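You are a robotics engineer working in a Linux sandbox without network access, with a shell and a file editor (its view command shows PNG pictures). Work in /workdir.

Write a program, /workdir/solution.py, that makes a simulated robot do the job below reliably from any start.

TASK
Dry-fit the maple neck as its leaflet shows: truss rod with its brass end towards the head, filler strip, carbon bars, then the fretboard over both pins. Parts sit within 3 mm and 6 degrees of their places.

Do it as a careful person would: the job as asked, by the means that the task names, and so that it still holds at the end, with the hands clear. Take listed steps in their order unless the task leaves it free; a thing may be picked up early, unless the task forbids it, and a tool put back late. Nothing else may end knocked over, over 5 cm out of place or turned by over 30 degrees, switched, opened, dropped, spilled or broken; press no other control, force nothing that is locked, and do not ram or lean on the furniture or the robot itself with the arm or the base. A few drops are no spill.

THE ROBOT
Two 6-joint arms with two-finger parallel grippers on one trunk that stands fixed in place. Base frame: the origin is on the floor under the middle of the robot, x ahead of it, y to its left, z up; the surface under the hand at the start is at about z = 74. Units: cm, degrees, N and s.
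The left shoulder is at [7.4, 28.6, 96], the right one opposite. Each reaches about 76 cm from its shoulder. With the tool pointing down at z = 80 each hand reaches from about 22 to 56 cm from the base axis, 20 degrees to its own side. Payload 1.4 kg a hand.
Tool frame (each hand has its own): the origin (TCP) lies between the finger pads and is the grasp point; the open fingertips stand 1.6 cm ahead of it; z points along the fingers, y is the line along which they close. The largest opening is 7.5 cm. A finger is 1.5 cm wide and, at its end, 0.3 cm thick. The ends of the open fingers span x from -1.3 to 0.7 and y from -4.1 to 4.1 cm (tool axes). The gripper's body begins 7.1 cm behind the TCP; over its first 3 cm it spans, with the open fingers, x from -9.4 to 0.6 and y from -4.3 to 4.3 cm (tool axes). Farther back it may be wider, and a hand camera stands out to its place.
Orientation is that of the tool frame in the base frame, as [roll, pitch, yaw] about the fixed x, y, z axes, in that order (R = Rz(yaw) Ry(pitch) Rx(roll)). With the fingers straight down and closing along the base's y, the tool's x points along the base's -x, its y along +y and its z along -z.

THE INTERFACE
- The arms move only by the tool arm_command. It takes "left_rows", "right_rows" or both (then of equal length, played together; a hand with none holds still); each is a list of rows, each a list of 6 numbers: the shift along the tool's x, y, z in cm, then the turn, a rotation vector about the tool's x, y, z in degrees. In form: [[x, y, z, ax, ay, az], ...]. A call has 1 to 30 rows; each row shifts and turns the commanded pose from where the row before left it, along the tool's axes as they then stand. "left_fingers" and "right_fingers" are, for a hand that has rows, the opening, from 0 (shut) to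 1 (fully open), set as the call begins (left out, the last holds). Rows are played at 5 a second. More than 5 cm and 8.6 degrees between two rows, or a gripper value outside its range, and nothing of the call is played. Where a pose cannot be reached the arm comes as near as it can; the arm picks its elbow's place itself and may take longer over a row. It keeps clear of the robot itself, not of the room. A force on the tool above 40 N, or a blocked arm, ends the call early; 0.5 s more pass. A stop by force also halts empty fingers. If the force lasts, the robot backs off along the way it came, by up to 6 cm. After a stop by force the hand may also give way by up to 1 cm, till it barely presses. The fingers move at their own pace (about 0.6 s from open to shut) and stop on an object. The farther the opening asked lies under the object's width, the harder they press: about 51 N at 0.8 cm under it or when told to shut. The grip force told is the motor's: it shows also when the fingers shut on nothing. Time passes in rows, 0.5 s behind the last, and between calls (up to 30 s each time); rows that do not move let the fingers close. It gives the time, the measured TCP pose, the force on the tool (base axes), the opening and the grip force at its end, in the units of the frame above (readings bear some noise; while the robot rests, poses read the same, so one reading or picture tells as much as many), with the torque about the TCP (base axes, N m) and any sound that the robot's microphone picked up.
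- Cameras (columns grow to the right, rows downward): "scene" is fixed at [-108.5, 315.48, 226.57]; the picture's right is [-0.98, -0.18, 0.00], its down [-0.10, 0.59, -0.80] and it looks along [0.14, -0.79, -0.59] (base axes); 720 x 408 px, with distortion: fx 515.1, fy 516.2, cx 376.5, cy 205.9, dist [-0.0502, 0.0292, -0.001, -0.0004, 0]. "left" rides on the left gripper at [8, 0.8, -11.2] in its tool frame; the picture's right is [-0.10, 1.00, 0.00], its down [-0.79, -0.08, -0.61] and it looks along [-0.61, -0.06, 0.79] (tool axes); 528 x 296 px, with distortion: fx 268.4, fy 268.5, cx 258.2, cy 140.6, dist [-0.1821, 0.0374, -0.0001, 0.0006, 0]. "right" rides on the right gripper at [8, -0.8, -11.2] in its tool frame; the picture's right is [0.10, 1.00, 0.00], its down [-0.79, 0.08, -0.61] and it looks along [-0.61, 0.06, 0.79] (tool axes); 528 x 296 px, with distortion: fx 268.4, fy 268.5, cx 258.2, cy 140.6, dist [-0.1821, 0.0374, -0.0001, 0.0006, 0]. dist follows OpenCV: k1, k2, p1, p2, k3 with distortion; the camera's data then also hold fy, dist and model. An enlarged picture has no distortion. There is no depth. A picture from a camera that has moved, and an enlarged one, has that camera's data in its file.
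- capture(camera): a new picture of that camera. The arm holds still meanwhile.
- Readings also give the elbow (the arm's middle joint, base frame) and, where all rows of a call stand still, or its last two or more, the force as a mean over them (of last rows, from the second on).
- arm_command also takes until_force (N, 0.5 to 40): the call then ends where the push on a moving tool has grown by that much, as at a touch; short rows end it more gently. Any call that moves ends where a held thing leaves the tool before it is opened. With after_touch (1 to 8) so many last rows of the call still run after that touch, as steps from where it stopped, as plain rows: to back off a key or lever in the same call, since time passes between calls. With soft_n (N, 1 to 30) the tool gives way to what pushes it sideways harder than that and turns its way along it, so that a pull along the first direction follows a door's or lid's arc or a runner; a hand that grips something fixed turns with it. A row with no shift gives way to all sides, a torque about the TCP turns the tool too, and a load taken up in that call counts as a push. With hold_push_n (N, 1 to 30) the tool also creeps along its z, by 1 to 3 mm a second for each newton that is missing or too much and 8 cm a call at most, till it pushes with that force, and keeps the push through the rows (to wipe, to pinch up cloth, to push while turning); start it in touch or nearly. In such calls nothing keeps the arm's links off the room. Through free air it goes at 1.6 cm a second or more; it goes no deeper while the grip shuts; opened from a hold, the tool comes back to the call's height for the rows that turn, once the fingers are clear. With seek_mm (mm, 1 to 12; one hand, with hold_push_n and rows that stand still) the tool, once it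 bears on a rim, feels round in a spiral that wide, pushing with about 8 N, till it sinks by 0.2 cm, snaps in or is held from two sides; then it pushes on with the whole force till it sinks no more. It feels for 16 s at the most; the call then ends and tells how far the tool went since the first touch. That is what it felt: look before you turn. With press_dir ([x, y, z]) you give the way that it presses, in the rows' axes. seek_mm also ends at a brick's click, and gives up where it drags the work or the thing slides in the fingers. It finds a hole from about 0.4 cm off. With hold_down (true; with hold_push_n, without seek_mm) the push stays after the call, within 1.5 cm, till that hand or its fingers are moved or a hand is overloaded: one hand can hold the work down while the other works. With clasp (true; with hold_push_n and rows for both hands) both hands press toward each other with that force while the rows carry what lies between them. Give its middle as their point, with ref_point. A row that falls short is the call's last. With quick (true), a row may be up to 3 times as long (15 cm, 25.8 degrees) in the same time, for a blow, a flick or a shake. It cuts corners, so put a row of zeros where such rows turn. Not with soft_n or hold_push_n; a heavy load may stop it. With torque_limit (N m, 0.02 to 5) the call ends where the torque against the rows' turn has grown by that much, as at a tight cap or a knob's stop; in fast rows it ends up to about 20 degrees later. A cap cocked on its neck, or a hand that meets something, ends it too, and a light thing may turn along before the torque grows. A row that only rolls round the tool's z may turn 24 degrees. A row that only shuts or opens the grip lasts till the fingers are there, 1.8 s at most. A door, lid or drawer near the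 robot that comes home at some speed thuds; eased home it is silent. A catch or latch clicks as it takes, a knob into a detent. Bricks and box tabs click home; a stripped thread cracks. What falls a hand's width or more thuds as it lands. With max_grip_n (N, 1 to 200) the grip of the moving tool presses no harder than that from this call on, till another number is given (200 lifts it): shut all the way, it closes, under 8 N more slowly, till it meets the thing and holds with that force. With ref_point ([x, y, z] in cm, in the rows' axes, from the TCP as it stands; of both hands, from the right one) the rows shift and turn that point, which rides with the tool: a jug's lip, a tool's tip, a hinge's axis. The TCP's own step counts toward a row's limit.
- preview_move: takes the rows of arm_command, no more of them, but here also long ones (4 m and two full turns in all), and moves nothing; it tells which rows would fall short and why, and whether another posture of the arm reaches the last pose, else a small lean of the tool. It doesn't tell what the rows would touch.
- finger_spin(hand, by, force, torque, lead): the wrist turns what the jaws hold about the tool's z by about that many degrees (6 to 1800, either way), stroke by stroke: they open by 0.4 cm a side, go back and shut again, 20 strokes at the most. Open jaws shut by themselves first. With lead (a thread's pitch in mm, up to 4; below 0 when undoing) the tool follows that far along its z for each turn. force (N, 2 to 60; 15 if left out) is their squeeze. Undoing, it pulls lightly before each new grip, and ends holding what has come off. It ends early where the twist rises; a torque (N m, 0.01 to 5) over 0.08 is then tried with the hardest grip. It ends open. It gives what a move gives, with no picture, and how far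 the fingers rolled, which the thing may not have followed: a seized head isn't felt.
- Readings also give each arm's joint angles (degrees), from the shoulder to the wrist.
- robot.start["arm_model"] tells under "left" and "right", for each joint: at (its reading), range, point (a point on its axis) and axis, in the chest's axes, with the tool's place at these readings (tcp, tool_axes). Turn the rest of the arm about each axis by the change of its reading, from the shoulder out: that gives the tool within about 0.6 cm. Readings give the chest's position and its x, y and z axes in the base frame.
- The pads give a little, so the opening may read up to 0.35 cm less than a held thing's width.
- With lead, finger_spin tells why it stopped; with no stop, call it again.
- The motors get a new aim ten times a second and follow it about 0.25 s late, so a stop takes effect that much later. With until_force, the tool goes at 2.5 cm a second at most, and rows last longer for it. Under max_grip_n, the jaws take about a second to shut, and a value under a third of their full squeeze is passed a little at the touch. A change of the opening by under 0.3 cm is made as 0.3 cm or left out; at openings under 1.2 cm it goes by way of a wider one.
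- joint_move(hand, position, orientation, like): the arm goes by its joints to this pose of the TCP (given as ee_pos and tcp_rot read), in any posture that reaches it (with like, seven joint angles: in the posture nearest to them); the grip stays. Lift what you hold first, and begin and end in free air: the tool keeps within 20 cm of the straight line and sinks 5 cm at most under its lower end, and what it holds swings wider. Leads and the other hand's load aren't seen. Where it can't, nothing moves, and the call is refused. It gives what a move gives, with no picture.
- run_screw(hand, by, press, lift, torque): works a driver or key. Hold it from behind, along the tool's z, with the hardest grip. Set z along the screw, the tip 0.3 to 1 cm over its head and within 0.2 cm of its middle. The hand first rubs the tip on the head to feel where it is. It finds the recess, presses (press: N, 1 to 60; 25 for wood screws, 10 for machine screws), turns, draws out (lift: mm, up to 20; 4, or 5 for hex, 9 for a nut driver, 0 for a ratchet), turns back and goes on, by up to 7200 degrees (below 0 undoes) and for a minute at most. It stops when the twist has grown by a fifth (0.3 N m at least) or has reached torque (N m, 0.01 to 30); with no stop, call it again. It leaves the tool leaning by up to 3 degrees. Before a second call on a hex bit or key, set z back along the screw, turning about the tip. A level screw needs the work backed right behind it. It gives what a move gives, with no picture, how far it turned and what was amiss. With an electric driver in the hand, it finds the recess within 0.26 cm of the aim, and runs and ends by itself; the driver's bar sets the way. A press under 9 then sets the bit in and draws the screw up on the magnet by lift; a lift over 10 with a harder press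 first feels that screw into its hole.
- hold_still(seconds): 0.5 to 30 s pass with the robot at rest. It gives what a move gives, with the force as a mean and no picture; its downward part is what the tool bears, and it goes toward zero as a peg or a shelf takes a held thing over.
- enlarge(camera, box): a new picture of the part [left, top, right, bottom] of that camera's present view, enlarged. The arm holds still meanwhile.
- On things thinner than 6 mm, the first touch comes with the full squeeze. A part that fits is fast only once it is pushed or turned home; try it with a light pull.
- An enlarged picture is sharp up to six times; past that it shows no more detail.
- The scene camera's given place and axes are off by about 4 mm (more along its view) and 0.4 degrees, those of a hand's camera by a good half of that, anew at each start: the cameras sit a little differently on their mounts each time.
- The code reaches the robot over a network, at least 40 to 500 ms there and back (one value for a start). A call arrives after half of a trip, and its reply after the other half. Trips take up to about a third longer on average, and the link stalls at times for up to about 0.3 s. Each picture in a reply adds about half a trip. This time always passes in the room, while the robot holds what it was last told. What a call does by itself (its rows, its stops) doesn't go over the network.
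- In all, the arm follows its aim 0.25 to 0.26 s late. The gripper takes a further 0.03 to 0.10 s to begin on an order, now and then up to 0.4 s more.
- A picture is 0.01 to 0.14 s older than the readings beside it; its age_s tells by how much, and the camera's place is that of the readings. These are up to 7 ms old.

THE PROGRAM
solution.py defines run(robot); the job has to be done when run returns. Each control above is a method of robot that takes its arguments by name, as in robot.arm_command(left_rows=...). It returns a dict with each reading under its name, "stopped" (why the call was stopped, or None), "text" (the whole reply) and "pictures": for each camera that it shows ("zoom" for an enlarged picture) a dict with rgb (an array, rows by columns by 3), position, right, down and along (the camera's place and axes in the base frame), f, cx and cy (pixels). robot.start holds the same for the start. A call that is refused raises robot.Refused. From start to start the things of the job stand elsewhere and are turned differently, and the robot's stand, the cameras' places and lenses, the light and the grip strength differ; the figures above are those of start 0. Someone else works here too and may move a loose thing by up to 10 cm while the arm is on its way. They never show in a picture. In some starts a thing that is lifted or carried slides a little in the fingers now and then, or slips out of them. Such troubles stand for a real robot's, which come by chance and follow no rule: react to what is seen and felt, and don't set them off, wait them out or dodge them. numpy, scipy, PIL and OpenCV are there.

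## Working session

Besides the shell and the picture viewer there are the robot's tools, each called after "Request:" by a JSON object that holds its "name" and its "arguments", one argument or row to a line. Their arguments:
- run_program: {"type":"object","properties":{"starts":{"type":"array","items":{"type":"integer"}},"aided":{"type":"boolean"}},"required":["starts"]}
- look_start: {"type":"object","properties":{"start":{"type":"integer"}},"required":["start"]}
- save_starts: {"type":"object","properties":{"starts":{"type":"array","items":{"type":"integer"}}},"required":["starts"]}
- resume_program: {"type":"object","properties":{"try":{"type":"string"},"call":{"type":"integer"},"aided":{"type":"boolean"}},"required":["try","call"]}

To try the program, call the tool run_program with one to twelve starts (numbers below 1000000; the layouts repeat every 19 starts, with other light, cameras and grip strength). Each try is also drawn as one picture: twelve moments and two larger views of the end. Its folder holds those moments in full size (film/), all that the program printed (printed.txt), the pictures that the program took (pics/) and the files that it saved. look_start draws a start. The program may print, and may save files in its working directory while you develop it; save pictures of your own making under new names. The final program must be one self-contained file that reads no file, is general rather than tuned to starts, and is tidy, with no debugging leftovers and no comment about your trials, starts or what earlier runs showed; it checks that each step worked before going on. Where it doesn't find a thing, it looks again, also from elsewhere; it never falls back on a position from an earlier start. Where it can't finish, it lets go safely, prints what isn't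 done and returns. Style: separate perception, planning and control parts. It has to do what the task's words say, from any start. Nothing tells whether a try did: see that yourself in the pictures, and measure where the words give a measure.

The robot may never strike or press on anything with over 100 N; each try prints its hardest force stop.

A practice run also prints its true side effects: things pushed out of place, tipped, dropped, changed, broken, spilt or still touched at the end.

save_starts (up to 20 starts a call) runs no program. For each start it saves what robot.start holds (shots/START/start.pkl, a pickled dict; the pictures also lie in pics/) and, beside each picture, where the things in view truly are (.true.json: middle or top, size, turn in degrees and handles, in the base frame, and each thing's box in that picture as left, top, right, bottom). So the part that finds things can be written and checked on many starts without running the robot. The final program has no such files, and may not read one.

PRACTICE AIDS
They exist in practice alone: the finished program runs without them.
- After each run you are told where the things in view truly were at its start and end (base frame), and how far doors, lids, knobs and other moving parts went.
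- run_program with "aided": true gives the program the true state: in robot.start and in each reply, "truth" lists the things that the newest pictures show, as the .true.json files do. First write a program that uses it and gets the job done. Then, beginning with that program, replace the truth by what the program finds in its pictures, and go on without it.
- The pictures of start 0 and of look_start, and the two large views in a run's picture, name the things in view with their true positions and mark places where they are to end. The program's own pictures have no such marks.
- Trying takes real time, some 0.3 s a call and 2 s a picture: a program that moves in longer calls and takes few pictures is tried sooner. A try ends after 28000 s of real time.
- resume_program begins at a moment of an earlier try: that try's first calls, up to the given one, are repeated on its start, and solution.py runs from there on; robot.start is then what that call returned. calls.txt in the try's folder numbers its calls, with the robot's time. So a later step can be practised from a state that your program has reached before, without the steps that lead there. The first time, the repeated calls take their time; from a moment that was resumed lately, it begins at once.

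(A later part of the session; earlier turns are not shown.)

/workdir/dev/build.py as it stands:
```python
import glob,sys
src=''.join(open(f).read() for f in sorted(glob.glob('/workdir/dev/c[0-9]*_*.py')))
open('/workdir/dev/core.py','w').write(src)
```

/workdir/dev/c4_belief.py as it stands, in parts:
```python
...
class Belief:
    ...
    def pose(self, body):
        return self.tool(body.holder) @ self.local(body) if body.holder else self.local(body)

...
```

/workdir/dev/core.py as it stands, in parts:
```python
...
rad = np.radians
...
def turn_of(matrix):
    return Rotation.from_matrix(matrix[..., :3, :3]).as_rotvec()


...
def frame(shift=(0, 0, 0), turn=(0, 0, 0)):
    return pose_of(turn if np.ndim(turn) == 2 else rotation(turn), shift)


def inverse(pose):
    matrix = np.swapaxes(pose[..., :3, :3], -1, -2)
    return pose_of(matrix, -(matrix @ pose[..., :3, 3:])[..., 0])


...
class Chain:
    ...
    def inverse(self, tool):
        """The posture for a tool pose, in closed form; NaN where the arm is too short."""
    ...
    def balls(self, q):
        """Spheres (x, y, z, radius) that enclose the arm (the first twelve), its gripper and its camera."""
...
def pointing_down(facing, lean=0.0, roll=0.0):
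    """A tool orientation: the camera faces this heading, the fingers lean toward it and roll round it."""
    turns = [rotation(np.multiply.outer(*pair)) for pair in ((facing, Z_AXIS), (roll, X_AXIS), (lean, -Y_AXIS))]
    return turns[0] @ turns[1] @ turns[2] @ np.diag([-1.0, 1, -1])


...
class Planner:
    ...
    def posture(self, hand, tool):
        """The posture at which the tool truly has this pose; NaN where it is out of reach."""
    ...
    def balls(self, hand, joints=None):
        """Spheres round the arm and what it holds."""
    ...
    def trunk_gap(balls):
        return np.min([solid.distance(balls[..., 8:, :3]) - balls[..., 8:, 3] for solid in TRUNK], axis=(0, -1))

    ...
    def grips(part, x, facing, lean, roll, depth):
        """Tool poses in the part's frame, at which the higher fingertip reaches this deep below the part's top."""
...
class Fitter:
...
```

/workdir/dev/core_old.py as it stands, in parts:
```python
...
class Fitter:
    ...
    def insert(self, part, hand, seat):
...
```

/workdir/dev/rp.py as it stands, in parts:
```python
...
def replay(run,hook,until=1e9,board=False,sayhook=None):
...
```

```bash
cd /workdir && cat dev/c9*.py; cat dev/sol_stub.py dev/final.py dev/harness.py
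```

```text
# ======================================================================================
# The job: one hand works on a part while the other hand's camera watches one of its ends
# ======================================================================================

class Handling:
    def __init__(self, scout, part, hand):
        self.scout, self.belief, self.planner, self.driver = scout, scout.belief, scout.planner, scout.driver
        self.neck, self.part, self.hand, self.watcher = scout.neck, part, hand, other(hand)
        self.end = 1  # the sign of the part's x at the watched end

    def face(self, pose):
        """Chooses the end that the watcher can reach best when the part has this pose."""
        shoulder = self.belief.arms[self.watcher].chain.points[0]
        self.end = int(np.sign(apply(inverse(pose), shoulder + 20 * X_AXIS)[0]))

    def post(self, hand, pose, end, others):
        """Brings this hand's camera to where it sees one end of the part aslant."""
        targets = apply(pose, end * (self.part.length / 2 - np.array([[1], [-2], [-5], [6], [11]])) * X_AXIS)
        bearings = heading(pose) + (end < 0) * np.pi + rad([70, -70])
        elevation = 50 if self.part.kind == "board" else 40
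        return self.driver.travel_to_any(hand, self.planner.viewpoints(hand, targets, bearings, others, 23, elevation))

    def watch(self, hand, end, span):
        """An enlarged picture of one end of the part."""
        return self.scout.look(hand, [self.part], apply(self.belief.pose(self.part), self.part.end_patch(end, span)))[0]

    def peek(self):
        """An enlarged picture of the part at the fingers, from the working hand."""
        tool = inverse(self.belief.pose(self.part)) @ self.belief.tool(self.hand)
        points = [(tool[0, 3] + np.sign(tool[0, 0]) * x, y, 0) for x in (0, 2, 4, 5.5) for y in (-3.6, 3.6)]
        return self.scout.look(self.hand, [self.part], apply(self.belief.pose(self.part), points))[0]

    def look_closely(self):
        """Measures the part with both cameras, first widely, then closely; tells whether it was there."""
        verdicts = [self.scout.look(hand, [self.part])[0] for hand in (self.watcher, self.hand)]
        verdicts.append(self.watch(self.watcher, self.end, 8))
        say('see', verdicts)
        return any(verdicts) and verdicts[-1] not in (ABSENT, ENDLESS)

    def check_hold(self):
        if not self.belief.in_fingers(self.hand, self.part):
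            raise Trouble(f"the {self.part.name} is not in the fingers")

    def lose(self):
        self.part.anchor = None
        raise Trouble(f"the {self.part.name} is no longer where it was")


class Reaching(Handling):
    """Brings the fingers to a pose in the frame of a part that lies at rest."""

    def arrive(self, goal, opening):
        belief, planner, part, hand = self.belief, self.planner, self.part, self.hand
        over = planner.over(hand, belief.pose(part) @ goal, 6)
        self.driver.travel(hand, over, opening)
        self.face(belief.pose(part))
        self.post(self.watcher, belief.pose(part), self.end, np.array([over, planner.over(hand, belief.pose(part) @ goal, 0)]))
        belief.loosen(part, (0.3, 0.1, 0.02, 0.3, 0.03, 0.3))
        if not self.look_closely():
            self.lose()

    def reach_down(self, goal, opening, within):
        """The joints stick, so each try ends a little elsewhere; the later ones are judged more mildly."""
        belief, part, hand = self.belief, self.part, self.hand
        for height, mildness in zip([1.5] + [0] * 7, np.linspace(0.85, 2, 8)):
            self.driver.approach(hand, self.planner.over(hand, belief.pose(part) @ goal, height), opening)
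            if not self.peek():
                self.lose()
            miss = apply(inverse(belief.pose(part)) @ belief.tool(hand), TIP_Z * Z_AXIS) - apply(goal, TIP_Z * Z_AXIS)
            say('grasp miss', miss)
            if (np.abs(miss) < mildness * np.array(within)).all():
                return
        raise Trouble(f"the fingers did not get to the {part.name}")


class Swing(Reaching):
    """Pulls one side of the board nearer with the shut fingers."""

    def run(self, point, hook, swung):
        belief, part, hand, far = self.belief, self.part, self.hand, np.sign(point[1])
        self.arrive(hook, 0)
        self.reach_down(hook, 0, (0.8, 0.3, 0.25))
        gap = HOOK_GAP + far * (inverse(belief.pose(part)) @ belief.tool(hand) - hook)[1, 3]
        for gap in (gap, 0.1, 0.1):
            pull = far * (point[1] - apply(inverse(belief.pose(part)) @ swung, (*point, 0))[1])
            if pull < 0.3:
                break
            shifts = np.outer([0.5, 1], -far * (pull + gap) * belief.pose(part)[:3, 1])
            path = self.planner.posture(hand, pose_of(np.eye(3), shifts) @ belief.tool(hand))
            self.driver.step_by(hand, path - belief.joints(hand))
            belief.put(part, swung, (0.5, 0.5, 0.03, 0.5, 0.05, 2))
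            if not self.look_closely():
                self.lose()
            say('swung', pull, (inverse(swung) @ belief.pose(part))[:3, 3], np.degrees(turn_of(inverse(swung) @ belief.pose(part))))
        self.driver.lift(hand, 5)


class Pick(Reaching):
    def run(self, grip):
        belief, driver, part, hand = self.belief, self.driver, self.part, self.hand
        self.arrive(grip, FULL_GAP)
        if part.kind == "rod" and self.scout.shows_brass(self.watcher, part, self.end) != (self.end > 0):
            turned = belief.pose(part) @ turned_about(SLEEVE_X * X_AXIS, rotation(np.pi * Z_AXIS))
            belief.put(part, turned, (0.3, 0.2, 0.03, 0.5, 0.05, 0.5))
            raise Trouble("the truss rod lies the other way round")
        self.reach_down(grip, part.width + OPENING, (0.5, 0.2, 0.15 * part.height))
        driver.fingers(hand, 0)
        say('gap', belief.arms[hand].gap)
        self.check_hold()
        self.take_hold()
        self.peek()
        driver.lift_part(part, 6)
        self.check_hold()
        belief.loosen(part, (0.1, 0.02, 0.05, 0.5, 1.0, 0.3))
        self.peek()
        self.look_closely()
        say(part.name, 'in hand', belief.arms[hand].gap, (inverse(belief.local(part)) @ inverse(grip))[:3, 3], np.degrees(turn_of(belief.local(part) @ grip)))

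    def take_hold(self):
        """The part now rides with the hand; a strip is squared up between the pads."""
        belief, part = self.belief, self.part
        belief.loosen(part, (0.08, 0.3, 0.06, 4, 0.3, 2))
        belief.hand_over(part, self.hand)
        if part.kind != "board":
            closing = belief.local(part)[1]  # the tool's y in the part's axes, and the part's offset along it
            rates = np.zeros((3, len(belief.state)))
            rates[:, part.slot] = np.eye(6)[[1, 3, 5]]
            surprise = np.sign(closing[1]) * np.array([-closing[3], closing[2], -closing[0]])
            belief.learn(rates, surprise, (0.03, rad(0.4), rad(0.3)))


class Placing(Handling):
    """Sets a held part down on the neck aslant, one end first. It is steered by that end and by its middle.

    A strip's middle is where the fingers hold it.
    """

    # How closely the leading end (x, y, z) and the middle (y, z) have to follow a step.
    ENTERING = (0.3, 0.06, 0.2, 0.1, 0.8)
    POISED = (0.06, 0.08, 0.2, 0.08, 0.3)
    SINKING = (0.1, 0.1, 0.15, 0.1, 0.1)
    ZIGZAG = np.array([1, -1, 1, -1, 1, -1, 0.5, 0])

    def __init__(self, scout, part):
        super().__init__(scout, part, part.holder)
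        self.face(self.belief.pose(self.neck))
        self.lead = self.end if part.kind in ("bar", "board") else -1  # the middle channel has a wall at the heel only
        ends = (PINS if part.kind == "board" else part.axis(2))[::-self.lead]
        middle = ends.mean(axis=0) if part.kind == "board" else apply(inverse(self.belief.local(part)), TIP_Z * Z_AXIS) * X_AXIS
        self.marks = np.array([ends[0], middle, ends[1]]) - part.height * Z_AXIS
        self.released = False

    def standing(self):
        """For the underside's leading end, middle and other end: the offset from its place, and the height over the neck."""
        pose = inverse(self.belief.pose(self.neck)) @ self.belief.pose(self.part)
        return apply(pose, self.marks) - (self.marks + self.part.seat) * (1, 1, 0)

    def off(self, where):
        """The shift that is still needed to get to where: the leading end's x, y, z and the middle's y, z."""
        return where - self.standing().ravel()[[0, 1, 2, 4, 5]]

    def slanted(self, where):
        """The part's pose when it has got to where."""
        x, _, end, y, middle = where
        pitch = (middle - end) / (self.marks[0, 0] - self.marks[1, 0])
        shift = (*self.part.seat[:2] + (x, y), middle + pitch * self.marks[1, 0])
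        return self.belief.pose(self.neck) @ frame(shift, pitch * Y_AXIS) @ frame(self.part.height * Z_AXIS)

    def posture_for(self, where, height=0):
        return self.planner.over(self.hand, self.slanted(where) @ inverse(self.belief.local(self.part)), height)

    def tips_below(self):
        """How far the lowest fingertip reaches below the part's underside."""
        half = self.belief.arms[self.hand].gap / 2
        tips = apply(inverse(self.belief.local(self.part)), [(x, y, TIP_Z) for x in TIP_X for y in (-half, half)])
        return -tips[:, 2].min() - self.part.height

    def measure(self):
        self.check_hold()
        verdicts = [self.peek(), self.watch(self.watcher, self.end, 14)]
        if ABSENT in verdicts:
            self.belief.loosen(self.part, (0.8, 0.05, 0.2, 1, 3, 0.5))
            self.look_closely()
            verdicts = [self.peek(), self.watch(self.watcher, self.end, 14)]
        say(caller(), ''.join('-' if v is None else 'nesW'[v] for v in verdicts), self.standing().ravel())
        if not any(verdicts):
            raise Trouble(f"the {self.part.name} does not show in the fingers")

    def carry(self, where):
        """Brings the part over its place, and the watcher beside it."""
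        dipped = np.subtract(where, (0, 0, 1.5, 0, 0))
        postures = np.array([self.posture_for(where, 3.5), self.posture_for(where), self.posture_for(dipped)])
        self.driver.travel(self.hand, postures[0])
        self.check_hold()
        self.post(self.watcher, self.slanted(where), self.end, postures)
        self.belief.loosen(self.part, (0.3, 0.02, 0.05, 0.5, 1.0, 0.2))
        self.look_closely()

    def hover(self, where):
        for _ in range(4):
            self.driver.approach(self.hand, self.posture_for(where))
            self.measure()
            if (np.abs(self.off(where)) < (0.35, 0.35, 0.45, 0.25, 0.35)).all():
                break

    def steer(self, shift, tolerance, sways=np.zeros((1, 5))):
        """Shifts the leading end and the middle by so much, with these sways on the way."""
        points = apply(self.belief.pose(self.part), self.marks[:2])
        onward = self.planner.small_step(self.hand, points, shift, tolerance)
        aside = [self.planner.small_step(self.hand, points, sway, tolerance, True) for sway in sways]
        self.driver.step_by(self.hand, np.outer(np.linspace(0, 1, len(sways) + 1)[1:], onward) + aside)
        self.belief.loosen(self.part, (0.08, 0.01, 0.04, 0.3, 0.4, 0.1))
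        self.measure()

    def settle(self, where, tolerance, within):
        """Steers toward where till the part is within so much of it, and tells whether it got there."""
        for _ in range(4):
            if (np.abs(self.off(where)) < within).all():
                break
            self.steer(self.off(where), tolerance)
        return (np.abs(self.off(where)) < within).all()

    def withdraw(self):
        self.driver.lift(self.hand, 2.5)
        self.belief.loosen(self.part, (0.1, 0.01, 0.05, 0.3, 1.0, 0.1))
        self.measure()

    def let_go(self):
        self.driver.relax(self.hand)
        self.belief.hand_over(self.part, None)
        self.released = True
        self.driver.fingers(self.hand, min(self.belief.arms[self.hand].gap + 0.9 + 0.2 * self.part.width, FULL_GAP))
        self.driver.lift(self.hand, 6)
        self.driver.fingers(self.hand, FULL_GAP)


class StripPlacing(Placing):
    def run(self):
        where = np.array([-0.45 * self.lead, 0, 0.65, 0, 1.0])
        self.carry(where)
        for width in (0.2, 0.3, 0.4):
            self.hover(where)
            if self.enter(where, width) and self.butt() and self.sink():
                return self.let_go()
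            tell('retry', self.part.kind)
            self.withdraw()
        raise Trouble(f"the {self.part.name} did not go into its channel")

    def enter(self, where, width):
        """Dips the leading end into the channel, short of the channel's end. Swaying, it finds the gap."""
        self.settle(where - (0, 0, 0.3, 0, 0), self.ENTERING, (0.45, 0.12, 0.4, 0.15, 1))
        self.steer(self.off(where - (0, 0, 1.15, 0, 0.3)), self.ENTERING, np.outer(self.ZIGZAG, (0, width, 0, 0, 0)))
        return self.standing()[0, 2] < -0.25

    def butt(self):
        """The rod and the bars fill their channels, so they are pushed against the wall at their leading end."""
        if self.part.kind == "filler":
            return True
        where = (0.35 * self.lead, 0, -0.65, 0, self.tips_below() + 0.8)
        for _ in range(4):
            self.steer(self.off(where) * (1, 0, 1, 1, 1), self.POISED)
            along, _, end = self.standing()[0]
            if end > -0.1 or self.lead * along > 0:
                break
        return end < -0.1

    def sink(self):
        """Lowers the strip till the fingertips stand on the neck. Its leading end stays down and guides the rest in.

        The wrist levels the strip even if the shoulder sticks, so no step is longer than that end is deep.
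        """
        filler = self.part.kind == "filler"
        for _ in range(8):
            deepest = self.tips_below()
            (along, _, end), (_, _, middle), (_, _, far) = self.standing()
            if end > -0.03:
                break
            down = middle < min(deepest + 0.2, -0.04)
            if down and (far < 0.15 and abs(along) < 0.13 if filler else far < -0.1):
                return True
            shift = self.off((0, 0, np.clip(1.5 * deepest, -0.65, -0.22) if down else -0.65, 0, deepest - 0.15))
            shift[:2] = shift[0] if filler else 0.12 * self.lead, 0
            shift[4] = max(shift[4], min(end + 0.15, -0.15))
            self.steer(shift, self.SINKING)
        return False

    def check(self):
        """Looks at both ends of the strip that has been let go."""
        pose = self.belief.pose(self.neck) @ frame(self.part.seat)
        self.part.fitted = True
        self.belief.put(self.part, pose, (0.1, 0.03, 0.03, 1, 0.1, 0.1))
        self.watch(self.watcher, self.end, 6)
        flush = [self.scout.lies_flush(self.watcher, self.part)]
        if self.post(self.hand, pose, -self.end, self.belief.joints(self.watcher)):
            self.scout.look(self.hand)
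            self.watch(self.hand, -self.end, 6)
            flush.append(self.scout.lies_flush(self.hand, self.part))
        tell(self.part.kind, self.hand[0], 'flush', flush)
        return True


class BoardPlacing(Placing):
    ON_PIN = PIN_HEIGHT - 0.25  # an end that is lower than this has its pin in its hole

    def run(self):
        if self.tips_below() > 0.15:
            return self.set_down()
        above = np.array([0, 0, PIN_HEIGHT + 0.55, 0, PIN_HEIGHT + 0.8])
        self.carry(above)
        self.driver.approach(self.hand, self.posture_for(above, 1.2))  # the arm learns how far the load draws it down
        for short, width in ((0.25, 0.15), (0.35, 0.25), (0.15, 0.25), (0.3, 0.35)):
            where = above - (short * self.lead, 0, 0, 0, 0)
            self.hover(where)
            if self.first_pin(where, width) and self.second_pin():
                return self.let_go()
            tell('retry board')
            self.withdraw()
        raise Trouble("the fretboard did not go over its pins")

    def first_pin(self, where, width):
        """Lowers the leading end on its pin, short of the hole. Pressed down it slides on, and swaying it finds the hole."""
        self.settle(where - (0, 0, 0.3, 0, 0), (0.07, 0.05, 0.2, 0.1, 0.6), (0.12, 0.1, 0.25, 0.2, 1))
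        sways = np.outer(np.r_[self.ZIGZAG[:4], self.ZIGZAG], (0, width, 0, 0, 0))
        shift = self.off(where - (0, 0, where[2] + 0.1, 0, 0.3))
        for _ in range(3):
            self.steer(shift, (0.08, 0.06, 0.15, 0.15, 0.6), sways)
            if self.standing()[0, 2] < self.ON_PIN:
                return True
            shift = self.off(where * (0, 0, 0, 0, 0.8)) * (1, 1, 0, 1, 1) - (0, 0, 0.15, 0, 0)
        return False

    def second_pin(self):
        """Swings the board about the first pin while its other end comes down."""
        self.settle((0, 0, 0.1, 0, 0.7), self.POISED, (1, 1, 1, 0.08, 0.4))
        for width in (0.12, 0.2):
            if self.standing()[0, 2] > self.ON_PIN:
                break
            self.steer(self.off((0, 0, -0.1, 0, -0.15)) * (0, 0, 1, 1, 1), self.SINKING, np.outer(self.ZIGZAG, (0, 0, 0, width, 0)))
            if self.standing()[:, 2].max() < self.ON_PIN:
                return True
        return False

    def set_down(self):
        """Lays the board on the neck beside its place, on one pin and overhanging, to be gripped anew."""
        y = -0.5 * self.planner.outward()
        x = 2.2 * np.sign(PINS[np.argmax(y * PINS[:, 1]), 0])
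        self.carry((x, y, 1.6, y, 1.6))
        self.hover((x, y, 1.6, y, 1.6))
        for _ in range(3):
            self.steer(self.off((x, y, 0.1, y, 0.1)), self.SINKING)
            if self.standing()[1, 2] < PIN_HEIGHT:
                break
        self.let_go()

    def check(self):
        """Whether the board that has been let go lies on the neck with both pins in its holes."""
        self.belief.loosen(self.part, (0.1, 0.1, 0.2, 2, 0.5, 0.3))
        seen = self.look_closely()
        if self.post(self.hand, self.belief.pose(self.part), -self.end, self.belief.joints(self.watcher)):
            self.scout.look(self.hand, [self.part])
            self.watch(self.hand, -self.end, 8)
        tell('left', seen, self.standing().ravel())
        return seen and np.abs(self.standing()).max() < 0.25


class Fitter:
    ATTEMPTS = 8

    def __init__(self, robot):
        self.neck = Body("neck", "neck", neck_shape(), (NECK_LENGTH, 5.35, NECK_HEIGHT))
        filler, bar = (40.6, 0.6, 0.6), (37.0, 0.5, 0.95)
        self.parts = [
            Body("truss rod", "rod", rod_shape(), (43.3, 0.62, 0.95), (1.2, 0, -0.65), 0.4),
            Body("filler strip", "filler", strip_shape(*filler), filler, (-0.08, 0, -0.05), 0.23),
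            Body("first carbon bar", "bar", strip_shape(*bar), bar, (0, SIDE_CHANNEL_Y, -0.05), 0.38),
            Body("second carbon bar", "bar", strip_shape(*bar), bar, (0, -SIDE_CHANNEL_Y, -0.05), 0.38),
            Body("fretboard", "board", board_shape(), (NECK_LENGTH, 5.25, 0.6), (0, 0, 0.6), 0.52, -0.95)]
        self.belief = Belief(robot.start, [self.neck, *self.parts])
        self.planner = Planner(self.belief, self.neck)
        self.driver = Driver(robot, self.belief, self.planner)
        self.scout = Scout(self.belief, self.planner, self.driver, self.neck)
        self.swung = False

    def fetch(self, part):
        if part.anchor is None:
            self.scout.find(part)
        if part.kind == "board" and not self.swung:
            self.swing(part)
        _, hand, grip = self.planner.choose_grip(part, self.belief.pose(part))
        if hand is None:
            part.anchor = None
            raise Trouble(f"the {part.name} is out of reach")
        say(part.name, hand, self.belief.pose(part)[:3, 3], 'grip', grip[:3, 3], np.degrees(turn_of(grip @ inverse(frame(turn=pointing_down(np.pi * (grip[0, 0] > 0)))))))
        Pick(self.scout, part, hand).run(grip)

    def swing(self, board):
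        """Draws the board nearer if it lies far away."""
        point, swung = self.planner.choose_swing(board)
        hand, hook = self.planner.choose_hook(board, point) if point else (None, None)
        if hand:
            say('swing', hand, self.belief.pose(board)[:3, 3], (inverse(self.belief.pose(self.neck)) @ self.belief.pose(board))[:3, 3], swung[:3, 3])
            Swing(self.scout, board, hand).run(point, hook, swung)
            self.swung = True

    def recover(self, part):
        """After a trouble the hands get clear of the things. A part that has left the fingers has to be found anew."""
        if part.holder and not self.belief.in_fingers(part.holder, part):
            part.holder = part.anchor = None
        for hand in HANDS:
            if self.belief.tool(hand)[2, 3] < TABLE_Z + NECK_HEIGHT + 5:
                with contextlib.suppress(Trouble):
                    if part.holder == hand:
                        self.driver.lift_part(part, 4)
                    else:
                        self.driver.fingers(hand, min(self.belief.arms[hand].gap + 1.2, FULL_GAP))
                        self.driver.lift(hand, 6)

    def fit(self, part):
        placing = None
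        for _ in range(self.ATTEMPTS):
            try:
                if placing is None or not placing.released:
                    if part.holder is None:
                        self.fetch(part)
                    placing = (BoardPlacing if part.kind == "board" else StripPlacing)(self.scout, part)
                    placing.run()
                if placing.check():
                    return
                placing = None
            except Trouble as trouble:
                tell('TROUBLE', trouble)
                self.recover(part)
        raise Trouble(f"the {part.name} could not be fitted")

    def run(self):
        self.scout.find_neck()
        for part in self.parts:
            self.fit(part)
        for hand in HANDS:
            self.driver.make_way(hand, self.belief.joints(other(hand)))


def run(robot):
    try:
        Fitter(robot).run()
    except Trouble as trouble:
        print("Not done:", trouble)
import sys; sys.path.insert(0,'/workdir/dev')
from harness import *
def job(robot):
    Fitter(robot).run()
def run(robot): main(robot,job)
if __name__=='__main__': main(Replay(sys.argv[1]+'/rec.pkl'),job,'/workdir/v/dbg')
"""Builds the self-contained solution: python3 dev/final.py [out]"""
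import glob,re,sys,ast
src=''.join(open(f).read() for f in sorted(glob.glob('/workdir/dev/c[0-9]*_*.py')))
lines=[l for l in src.split('\n') if not re.match(r'\s*(say|tell)\(',l)]
src='\n'.join(lines)
assert not re.search(r'\b(say|tell|caller)\(',src)
ast.parse(src)
open(sys.argv[1] if len(sys.argv)>1 else '/workdir/solution.py','w').write(src)
print(len(lines),'lines; longest',max(map(len,lines)))
import pickle,time,os,sys,traceback
import numpy as np, cv2
import core
from core import *
from dbg import *
np.set_printoptions(suppress=True,linewidth=170,precision=2)
class Rec:
    def __init__(s,robot): s.r=robot; s.start=robot.start; s.Refused=robot.Refused; s.log=[]; s.clock=0
    def __getattr__(s,n):
        def f(**k):
            r=getattr(s.r,n)(**k); s.clock=r.get('clock',s.clock); e=dict(r)
            if 'pictures' in e: e['pictures']={c:{**p,'rgb':cv2.imencode('.png',np.asarray(p['rgb']))[1]} for c,p in e['pictures'].items()}
            s.log.append((n,k,e)); s.last=r
            if r.get('sound') or (n=='arm_command' and any(w in r['text'] for w in('sound','short','thud'))): print('   TEXT',[l for l in r['text'].split('\n') if any(w in l for w in('sound','short','thud'))])
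            return r
        return f
    def save(s): pickle.dump((dict(s.start),s.log),open('rec.pkl','wb'))
def load(path):
    st,log=pickle.load(open(path,'rb'))
    for n,k,e in log:
        for p in e.get('pictures',{}).values(): p['rgb']=cv2.imdecode(p['rgb'],1)
    return st,log
class Replay:
    def __init__(s,path): s.start,s.log=load(path); s.i=0; s.Refused=ValueError; s.clock=0
    def __getattr__(s,n):
        def f(**k):
            if s.i>=len(s.log): raise SystemExit('replay over')
            m,kk,e=s.log[s.i]; s.i+=1
            if m!=n: raise SystemExit(f'replay diverged at {s.i}: {m} vs {n}')
            s.clock=e.get('clock',s.clock); s.last=e; return e
        return f
    def save(s): pass
class Dbg: n=0; cur=None; robot=None; dir='dbg'
def flush():
    c=Dbg.cur
    if c: cv2.imwrite(f'{Dbg.dir}/{c["n"]:03d}.jpg',overlay(c['p'],c['S'],1,c['t'])); print('   pic',c['t']+c['x'])
    Dbg.cur=None
def say(*a): flush(); print('[%5.1f]'%Dbg.robot.clock,*a,flush=True)
def tell(*a): say(*a); print('[%5.1f]'%Dbg.robot.clock,*a,file=Dbg.out)
def caller():
    f=sys._getframe(2); n=[]
    while f and f.f_code.co_name not in('run','fit'): n.append(f.f_code.co_name); f=f.f_back
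    return '/'.join(x for x in n[::-1] if x!='steer')
def install(robot,d='dbg'):
    Dbg.robot=robot; Dbg.dir=d; os.makedirs(d,exist_ok=True); core.say=say; core.tell=tell; core.caller=caller
    take,match,absorb,follow=Belief.take,Belief.match,Belief.absorb,Driver.follow
    def t(s,h,data):
        flush(); p=take(s,h,data); Dbg.n+=1; Dbg.cur=dict(n=Dbg.n,p=p,S=[],t=f'{Dbg.n} {h[0]} z{p.focal[0]/268:.1f}',x=''); return p
    def m(s,h,b,*a,**k):
        r=match(s,h,b,*a,**k); c=Dbg.cur
        if c and r is not None and r.picture is c['p'] and len(c['S'])<8: c['S'].append(r); c['t']+=f' {b.kind[:4]} {r.count}/{r.quality:.2f}'+(f'/{r.end_quality:.2f}' if r.end_quality>=0 and b.kind!='neck' else '')
        return r
    def ab(s,h,b,sm):
        T0=s.relative(h,b)[0]; tool=inverse(T0)@inverse(s.mount(h)); absorb(s,h,b,sm); d=inverse(T0)@s.relative(h,b)[0]
        q=np.zeros(3) if b.holder else tool[:3,3]; e=apply(d,q)-q; w=np.degrees(turn_of(d))
        if Dbg.cur and (abs(e).max()>.12 or abs(w).max()>.35): Dbg.cur['x']+=f' |{b.name.split()[-1][:4]} {e} {w}'
    def fo(s,h,P,speed,*a,**k):
        flush(); q0=s.belief.joints(h)
        try: return follow(s,h,P,speed,*a,**k)
        finally:
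            A=s.belief.arms[h]; q=s.belief.joints(h); e=A.chain.forward(q)[:3,3]-A.chain.forward(np.array(P[-1]))[:3,3]
            if hasattr(robot,'last'): print(f'   go {h[0]} {robot.clock:.0f}s #{len(robot.log)}',A.told[:3,3].round(1),'dq',np.degrees(P[-1]-q0).round(1),'eq',np.degrees(q-P[-1]).round(1),'e',e,'F',robot.last.get(h+'_ft_force'),'gap',A.gap)
    Belief.take,Belief.match,Belief.absorb,Driver.follow=t,m,ab,fo
def main(robot,fn,d='dbg'):
    r=robot if isinstance(robot,Replay) else Rec(robot); install(r,d); t=time.time(); Dbg.out=sys.stdout
    if not isinstance(robot,Replay): sys.stdout=open('log.txt','w')
    try: fn(r)
    except BaseException as e: say(traceback.format_exc()); tb=traceback.extract_tb(e.__traceback__); tell('EXC',repr(e),[(f.name,f.lineno) for f in tb[-6:]])
    flush(); r.save(); sys.stdout.flush(); sys.stdout=Dbg.out; print('real',round(time.time()-t),'sim',r.clock,'at',time.strftime('%H:%M:%S'))
```

```bash
cd /workdir && python3 dev/build.py && python3 dev/final.py && head -c 600 solution.py
```

```text
1932 lines; longest 138
import contextlib
import itertools

import cv2
import numpy as np
from scipy.spatial import ConvexHull
from scipy.spatial.transform import Rotation

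rad = np.radians
HANDS = ("left", "right")
X_AXIS, Y_AXIS, Z_AXIS = np.eye(3)


# ======================================================================================
# Geometry (cm and radians; poses are 4 x 4 matrices, twists are (shift, turn))
# ======================================================================================

CROSS = np.array([np.cross(np.eye(3), axis) for axis in np.eye(3)]).reshape(3, 9)


def skew(v):
    return (v @
```

Request:
{"name": "run_program", "arguments": {
  "starts": [31]
}}

```text
start 31: the program ran to its end; ended at 128 s after 140 calls; force stops 0; side effects: none; picture: runs/020_start31/film.png
truly, at the start (base frame, cm): truss rod middle [30.3, -17.3, 75.7], turned -91.0 degrees; mahogany filler strip middle [24.3, -17.1, 75.5], turned -91.0 degrees; carbon bar middle [27.3, -17.3, 75.7], turned -91.0 degrees; carbon bar middle [33.3, -18.2, 75.7], turned -91.0 degrees; slotted fretboard middle [55.8, -10.9, 75.5], turned -89.0 degrees; strip rest middle [28.8, -16.9, 74.7], turned -91.0 degrees; tuner bushing middle [26.5, 25.5, 75.6], turned -5.0 degrees; tuner bushing middle [26.5, 28.7, 75.6], turned -22.0 degrees; fretboard rest middle [55.8, -10.9, 74.6], turned -89.0 degrees; tuner bushing middle [26.5, 31.9, 75.6], turned -39.0 degrees; bushing block middle [26.5, 33.5, 74.8], turned -90.0 degrees; slotted bone nut middle [31.8, 33.5, 74.5], turned -86.0 degrees; tuner bushing middle [26.5, 35.1, 75.6], turned -56.0 degrees
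truly, at the end (base frame, cm): mahogany filler strip middle [24.1, -17.2, 75.5], turned -91.0 degrees; carbon bar middle [27.1, -17.3, 75.7], turned -91.0 degrees; carbon bar middle [33.1, -18.2, 75.7], turned -91.0 degrees; slotted fretboard middle [55.8, -10.9, 75.5], turned -89.0 degrees; strip rest middle [28.6, -16.9, 74.7], turned -91.0 degrees; tuner bushing middle [26.5, 25.5, 75.6], turned -5.0 degrees; tuner bushing middle [26.5, 28.7, 75.6], turned -22.0 degrees; tuner bushing middle [26.5, 31.9, 75.6], turned -39.0 degrees; bushing block middle [26.5, 33.5, 74.8], turned -90.0 degrees; fretboard rest middle [55.8, -10.9, 74.6], turned -89.0 degrees; tuner bushing middle [26.5, 35.1, 75.6], turned -56.0 degrees; slotted bone nut middle [31.8, 33.5, 74.5], turned -86.0 degrees; tuner bushing middle [26.5, 38.3, 75.6], turned -73.0 degrees
Not done: the filler strip could not be fitted
```

View /workdir/runs/020_start31/film.png

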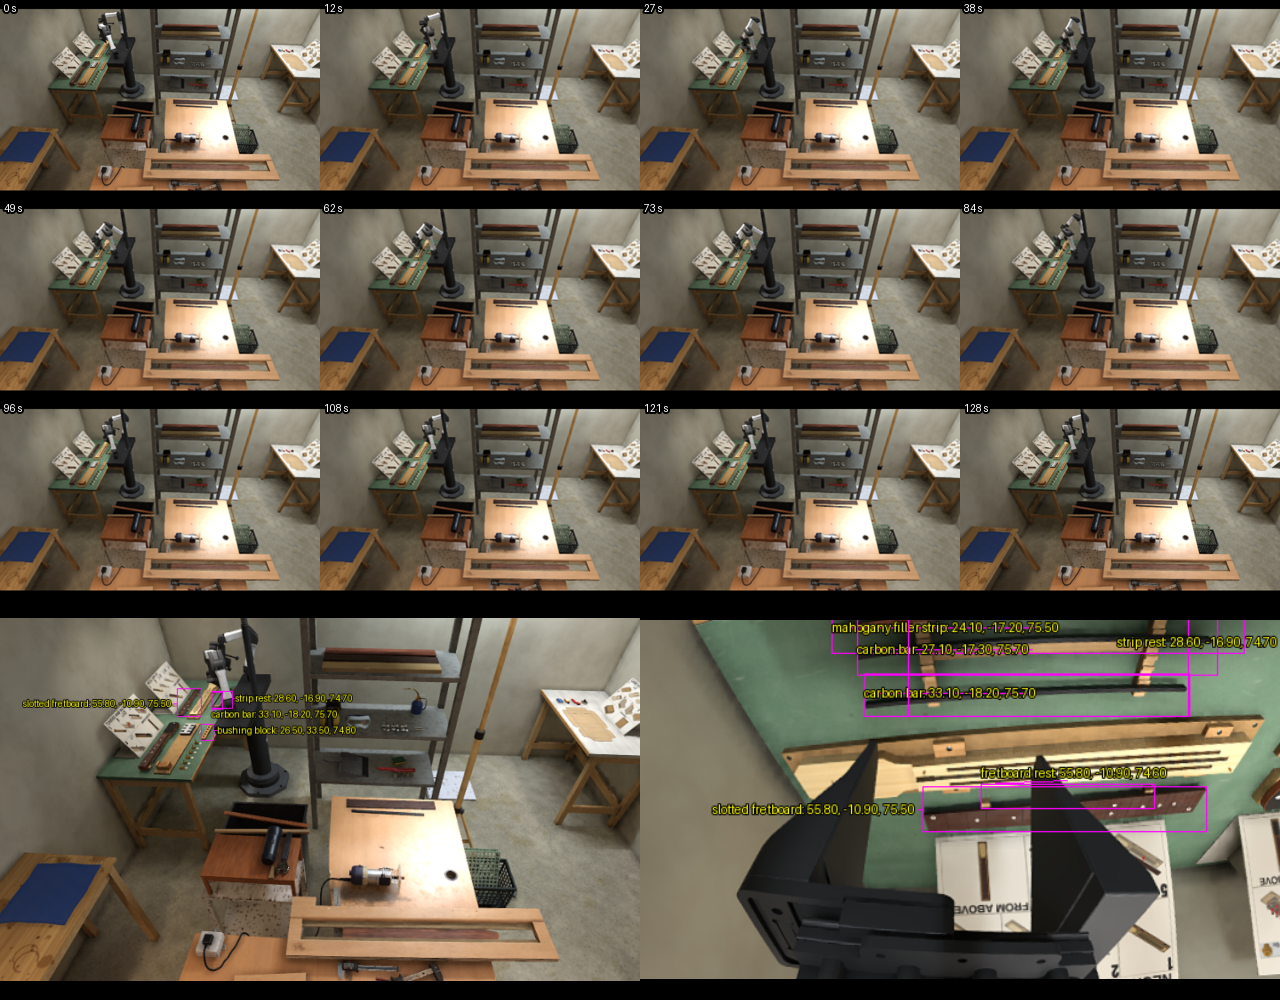

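```bash
cd /workdir && cp solution.py /tmp/fallback020.py && cp dev/sol_stub.py solution.py && tail -30 runs/020_start31/calls.txt | cut -c1-220
```

```text
111 111.4 s arm_command
112 111.5 s capture
113 112.6 s enlarge
114 112.8 s enlarge
115 113.0 s enlarge
116 113.2 s enlarge
117 114.7 s arm_command
118 114.8 s capture
119 116.4 s arm_command
120 116.5 s capture
121 117.6 s enlarge
122 117.8 s enlarge
123 118.0 s enlarge
124 118.2 s enlarge
125 119.7 s arm_command
126 119.8 s capture
127 121.3 s arm_command
128 121.5 s capture
129 122.5 s enlarge
130 122.7 s enlarge
131 122.9 s enlarge
132 123.1 s enlarge
133 124.6 s arm_command
134 124.7 s capture
135 126.3 s arm_command
136 126.5 s capture
137 127.8 s enlarge
138 128.0 s enlarge
139 128.2 s enlarge
140 128.4 s enlarge
```

Request:
{"name": "run_program", "arguments": {
  "starts": [31],
  "aided": true
}}

```text
start 31: the program ran to its end; ended at 128 s after 127 calls; force stops 0; side effects: none; picture: runs/021_start31/film.png
truly, at the start (base frame, cm): truss rod middle [30.3, -17.3, 75.7], turned -91.0 degrees; mahogany filler strip middle [24.3, -17.1, 75.5], turned -91.0 degrees; carbon bar middle [27.3, -17.3, 75.7], turned -91.0 degrees; carbon bar middle [33.3, -18.2, 75.7], turned -91.0 degrees; slotted fretboard middle [55.8, -10.9, 75.5], turned -89.0 degrees; strip rest middle [28.8, -16.9, 74.7], turned -91.0 degrees; tuner bushing middle [26.5, 25.5, 75.6], turned -5.0 degrees; tuner bushing middle [26.5, 28.7, 75.6], turned -22.0 degrees; fretboard rest middle [55.8, -10.9, 74.6], turned -89.0 degrees; tuner bushing middle [26.5, 31.9, 75.6], turned -39.0 degrees; bushing block middle [26.5, 33.5, 74.8], turned -90.0 degrees; slotted bone nut middle [31.8, 33.5, 74.5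], turned -86.0 degrees; tuner bushing middle [26.5, 35.1, 75.6], turned -56.0 degrees
truly, at the end (base frame, cm): mahogany filler strip middle [24.2, -17.1, 75.5], turned -92.0 degrees; carbon bar middle [27.2, -17.3, 75.7], turned -92.0 degrees; carbon bar middle [33.2, -18.2, 75.7], turned -92.0 degrees; slotted fretboard middle [55.8, -10.9, 75.5], turned -89.0 degrees; strip rest middle [28.7, -16.9, 74.7], turned -92.0 degrees; tuner bushing middle [26.5, 25.5, 75.6], turned -5.0 degrees; tuner bushing middle [26.5, 28.7, 75.6], turned -22.0 degrees; fretboard rest middle [55.8, -10.9, 74.6], turned -89.0 degrees; tuner bushing middle [26.5, 31.9, 75.6], turned -39.0 degrees; bushing block middle [26.5, 33.5, 74.8], turned -90.0 degrees; slotted bone nut middle [31.8, 33.5, 74.5], turned -86.0 degrees
[ 77.6] rod r flush [True, True]
[ 84.4] TROUBLE the filler strip is out of reach
[ 90.5] TROUBLE the filler strip is out of reach
[ 96.2] TROUBLE the filler strip is out of reach
[102.1] TROUBLE the filler strip is out of reach
[107.9] TROUBLE the filler strip is out of reach
[113.7] TROUBLE the filler strip is out of reach
[119.6] TROUBLE the filler strip is out of reach
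[125.5] TROUBLE the filler strip is out of reach
[125.5] EXC Trouble('the filler strip could not be fitted') [('main', 67), ('job', 4), ('run', 1939), ('fit', 1934)]
real 200 sim 125.5 at 04:02:02
```

```bash
cd /workdir && cat dev/rp.py; cat /tmp/b.py; cat dev/lay.py; grep -n "candidates\|ends" runs/021_start31/log.txt | head
```

```text
"""replay with a hook on tell: from rp import *; replay(run, hook, until)"""
import sys; sys.path.insert(0,'/workdir/dev')
from harness import *
def replay(run,hook,until=1e9,board=False,sayhook=None):
    r=Replay('/workdir/runs/'+run+'/rec.pkl'); F=Fitter(r); core.caller=caller
    if board: F.parts=F.parts[4:]
    def t(*a):
        if r.clock>until: raise SystemExit
        hook(F,r,a)
    core.tell=t; core.say=(lambda *a:sayhook(F,r,a)) if sayhook else (lambda *a:None)
    try: F.run()
    except (SystemExit,Trouble) as e: print(run,'end',e)
    return F
from lay import *
for s in range(19):
    F,get=layout(s); B=F.belief; P=F.planner; out=[]
    for part,t in ((F.parts[1],get('mahogany filler strip')),(F.parts[2],get('carbon bar')),(F.parts[4],get('slotted fretboard'))):
        if not t: continue
        t=t[0]; pose=frame((*t['centre'][:2],75.2+part.height),rad(t['yaw'])*Z_AXIS)
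        if pose[:3,0]@B.pose(F.neck)[:3,0]<0: pose=reversed_pose(pose)
        sw=''
        if part.kind=='board':
            w=P.choose_swing(part)
            if w[0]: pose=w[1]; sw='swing '
        c,h,g=P.choose_grip(part,pose); seat=B.pose(F.neck)@frame((*part.seat[:2],1)); R=g[:3,:3]
        out.append('%s%.1f %s x%.0f lean %.0f roll %.0f elb %.0f/%.0f'%(sw,c,h[0],apply(g,TIP_Z*Z_AXIS)[0],np.degrees(np.arcsin(R[2,0])),np.degrees(np.arcsin(R[2,1])),*np.degrees([P.posture(h,pose@g)[2],P.posture(h,seat@g)[2]])))
    print(s,B.pose(F.neck)[:2,3].round(),' | '.join(out))
import sys; sys.path.insert(0,'/workdir/dev')
from harness import *
import json,glob
def layout(s):
    st=pickle.load(open(f'/workdir/shots/{s}/start.pkl','rb')); L=[]
    for f in glob.glob(f'/workdir/shots/{s}/pics/*.true.json'):
        d=json.load(open(f)); L+=d if isinstance(d,list) else d.get('things',d)
    get=lambda n:[t for t in L if t['name']==n]
    class R: start=st
    F=Fitter(R)
    if get('bushing block'): b=get('bushing block')[0]; N=frame((*b['centre'][:2],77.4),rad(b['yaw'])*Z_AXIS)@frame((43.5,17.5,0))
    else: b=get('slotted fretboard')[0]; N=frame((*b['centre'][:2],77.4),rad(round(b['yaw']/45)*45)*Z_AXIS)@frame((-3,-11,0)); print('(guessed)')
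    F.belief.put(F.neck,N,np.ones(6))
    t=get('slotted fretboard')[0]; F.belief.put(F.parts[-1],frame((*t['centre'][:2],75.8),rad(t['yaw'])*Z_AXIS),np.ones(6))
    return F,get
def desc(F,h,T,g):
    if h is None: return 'none'
    q=F.planner.posture(h,T@g); R=g[:3,:3]
    return '%s x%.1f roll %.1f lean %.0f yaw %.0f q %s'%(h[0],apply(g,TIP_Z*Z_AXIS)[0],np.degrees(np.arcsin(R[2,1])),-np.degrees(np.arcsin(R[2,0])),np.degrees(np.arctan(R[0,1]/R[1,1])),np.degrees(q).round().astype(int))
13:[ 15.2] candidates [(np.float64(22.2), array([ 29.6, -17.1]))]
18:[ 15.2] ends [{3}, {3}]
84:[ 84.4] candidates [(np.float64(25.8), array([ 23.7, -17.1]))]
89:[ 84.4] ends [{3}, {3}]
95:[ 90.5] candidates [(np.float64(21.5), array([ 23.8, -16.9]))]
100:[ 90.5] ends [set(), {3}]
106:[ 96.2] candidates [(np.float64(21.8), array([ 23.9, -17. ]))]
111:[ 96.2] ends [set(), {3}]
117:[102.1] candidates [(np.float64(21.2), array([ 23.9, -16.9]))]
122:[102.1] ends [set(), {3}]
```

```bash
cd /workdir/dev && cat > /tmp/a.py <<'E'
from rp import *
def hook(F,r,a):
    if a[0]!='TROUBLE': return
    raise SystemExit
saved={}
og=Planner.choose_grip
def cg(s,part,pose):
    r=og(s,part,pose)
    if r[1] is None:
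        print(pose.round(2), s.belief.pose(s.neck)[:3,3])
        for hand in HANDS:
            A=s.belief.arms[hand]; print(hand,np.degrees(s.belief.state[A.offsets]),np.degrees(A.chain.low),np.degrees(A.chain.high))
            for facing in (0,np.pi):
              for lean in (-20,0,20,40):
                for x in (-4,0,4,8):
                    g=s.grips(part,np.array([x]),np.array([facing]),rad([lean]),np.array([0.]),np.array([part.depth]))
                    q=A.chain.inverse(pose@g); qq=s.posture(hand,pose@g)
                    print(facing>0,lean,x,np.degrees(q[0]).round(),np.isfinite(qq).all(),s.trunk_gap(A.chain.balls(q)).round(1))
    return r
Planner.choose_grip=cg
replay('021_start31',hook)
E
PYTHONPATH=.:$PYTHONPATH python3 /tmp/a.py
```

```text
[[ -0.03   1.    -0.    23.77]
 [ -1.    -0.03   0.   -16.9 ]
 [  0.     0.     1.    75.8 ]
 [  0.     0.     0.     1.  ]] [43.54 -9.81 77.42]
left [-0.95 -0.36 -0.02  1.59 -0.99 -1.32] [-145.  -85.   24.  -85.    5. -115.] [170. 115. 172.  85. 175. 115.]
False -20 -4 [ 72.  nan  nan  nan  97. -19.] False [nan]
False -20 0 [ 73.  nan  nan  nan  96. -17.] False [nan]
False -20 4 [ 74.  nan  nan  nan  96. -16.] False [nan]
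False -20 8 [ 75.  nan  nan  nan  96. -15.] False [nan]
False 0 -4 [ 70.  65.  52.  63.  90. -22.] True [-1.3]
False 0 0 [ 71.  nan  nan  nan  90. -20.] False [nan]
False 0 4 [ 72.  nan  nan  nan  90. -19.] False [nan]
False 0 8 [ 74.  nan  nan  nan  90. -18.] False [nan]
False 20 -4 [ 66.  45.  90.  26.  82. -24.] True [-1.2]
False 20 0 [ 68.  53.  76.  33.  82. -22.] True [-1.3]
False 20 4 [ 70.  62.  58.  41.  83. -20.] True [-1.4]
False 20 8 [ 72.  81.  21.  60.  83. -19.] False [-1.5]
False 40 -4 [ 62.  36. 116.  -8.  72. -23.] True [-1.1]
False 40 0 [ 65.  41. 105.  -4.  73. -21.] True [-1.2]
False 40 4 [ 67.  47.  94.   2.  75. -19.] True [-1.3]
False 40 8 [ 69.  54.  80.   8.  76. -18.] True [-1.4]
True -20 -4 [ 61.  37. 114.  11.  80. 151.] False [-0.9]
True -20 0 [ 64.  42. 104.  16.  81. 154.] False [-1.]
True -20 4 [ 66.  48.  92.  21.  82. 156.] False [-1.2]
True -20 8 [ 68.  55.  79.  28.  82. 158.] False [-1.3]
True 0 -4 [ 65.  46.  90.  45.  90. 153.] False [-1.]
True 0 0 [ 67.  53.  75.  51.  90. 156.] False [-1.1]
True 0 4 [ 69.  63.  57.  60.  90. 158.] False [-1.2]
True 0 8 [ 71.  nan  nan  nan  90. 159.] False [nan]
True 20 -4 [ 68.  66.  51.  82.  98. 158.] False [-1.1]
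True 20 0 [ 70.  nan  nan  nan  97. 160.] False [nan]
True 20 4 [ 72.  nan  nan  nan  97. 161.] False [nan]
True 20 8 [ 73.  nan  nan  nan  96. 162.] False [nan]
True 40 -4 [ 71.  nan  nan  nan 103. 164.] False [nan]
True 40 0 [ 72.  nan  nan  nan 102. 165.] False [nan]
True 40 4 [ 74.  nan  nan  nan 101. 166.] False [nan]
True 40 8 [ 75.  nan  nan  nan 101. 167.] False [nan]
right [ 0.15  0.44 -0.31  1.24  0.41  4.5 ] [-145.  -85.   24.  -85.    5. -115.] [170. 115. 172.  85. 175. 115.]
False -20 -4 [ 21.  12. 158.   2.  72. 114.] True [-1.3]
False -20 0 [  9.  11. 159.   6.  70. 101.] True [-1.5]
False -20 4 [ -4.  12. 158.  11.  70.  87.] True [-1.6]
False -20 8 [-17.  14. 156.  16.  71.  73.] True [-1.7]
False 0 -4 [ 36.  12. 147.  21.  90. 127.] False [-1.3]
False 0 0 [ 26.   8. 152.  20.  90. 118.] True [-1.4]
False 0 4 [ 15.   5. 156.  19.  90. 107.] True [-1.5]
False 0 8 [  2.   4. 157.  19.  90.  94.] True [-1.6]
False 20 -4 [ 47.  21. 131.  42. 103. 140.] False [-1.2]
False 20 0 [ 41.  16. 139.  38. 105. 134.] False [-1.3]
False 20 4 [ 32.  12. 145.  34. 107. 126.] False [-1.4]
False 20 8 [ 22.   7. 151.  30. 108. 115.] True [-1.5]
False 40 -4 [ 55.  37. 112.  65. 111. 153.] False [-1.]
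False 40 0 [ 50.  32. 122.  59. 113. 149.] False [-1.2]
False 40 4 [ 45.  27. 131.  53. 116. 144.] False [-1.3]
False 40 8 [ 38.  22. 138.  47. 120. 137.] False [-1.4]
True -20 -4 [ 57.  37. 114.  46. 100. -30.] True [-0.9]
True -20 0 [ 53.  32. 123.  41. 102. -34.] True [-1.]
True -20 4 [ 47.  28. 132.  36. 103. -39.] True [-1.1]
True -20 8 [ 41.  23. 140.  31. 105. -45.] True [-1.2]
True 0 -4 [ 50.  22. 132.  26.  90. -38.] True [-1.]
True 0 0 [ 45.  17. 139.  23.  90. -44.] True [-1.1]
True 0 4 [ 37.  13. 146.  21.  90. -51.] True [-1.2]
True 0 8 [ 28.   9. 151.  20.  90. -60.] True [-1.3]
True 20 -4 [ 40.  10. 148.   9.  75. -46.] True [-1.1]
True 20 0 [ 32.   6. 152.  10.  74. -55.] True [-1.2]
True 20 4 [ 22.   3. 156.  13.  72. -65.] True [-1.3]
True 20 8 [ 10.   1. 157.  17.  70. -78.] True [-1.4]
True 40 -4 [ 26.   8. 159.  -8.  55. -56.] True [-1.2]
True 40 0 [ 15.   6. 160.   1.  52. -69.] True [-1.3]
True 40 4 [  2.   6. 159.  12.  50. -85.] True [-1.4]
True 40 8 [ -11.    9.  155.   23.   51. -102.] True [-1.6]
021_start31 end 
```

```bash
cd /workdir && cat > solution.py <<'E'
import sys; sys.path.insert(0,'/workdir/dev')
from harness import *
def run(robot):
    F=Fitter(robot); B=F.belief; D=F.driver
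    for hand,y,facing in (('right',-17,90),('right',-17,-90),('right',-5,90),('left',5,-90),('left',-7,-90)):
      for lean in (0,25):
        A=B.arms[hand]
        out=[]
        for x in (25,24,23,22,21,20,19):
            T0=A.told; T1=frame((28,y,95),pointing_down(rad(facing),rad(lean))); T2=frame((x,y,77),pointing_down(rad(facing),rad(lean)))
            T15=frame((30,y,77),pointing_down(rad(facing),rad(lean)))
            P=np.array([T0,T1,T15,T2]); st=inverse(P[:-1])@P[1:]
            rows=np.c_[st[:,:3,3],np.degrees(turn_of(st))].tolist()
            try: r=robot.preview_move(**{hand+'_rows':rows})
            except robot.Refused as e: out.append(str(e)[:80]); continue
            t=r['text']
            q=A.chain.inverse(T2)
            out.append('%d (%.1f) %s'%(x,F.planner.trunk_gap(A.chain.balls(q)),t[:200].replace('\n',' ')))
            if 'short' in t and 'no row' not in t.lower(): break
        print(hand,y,facing,lean,*out[-2:],sep='\n   ')
E
```

```text
(no output)
```

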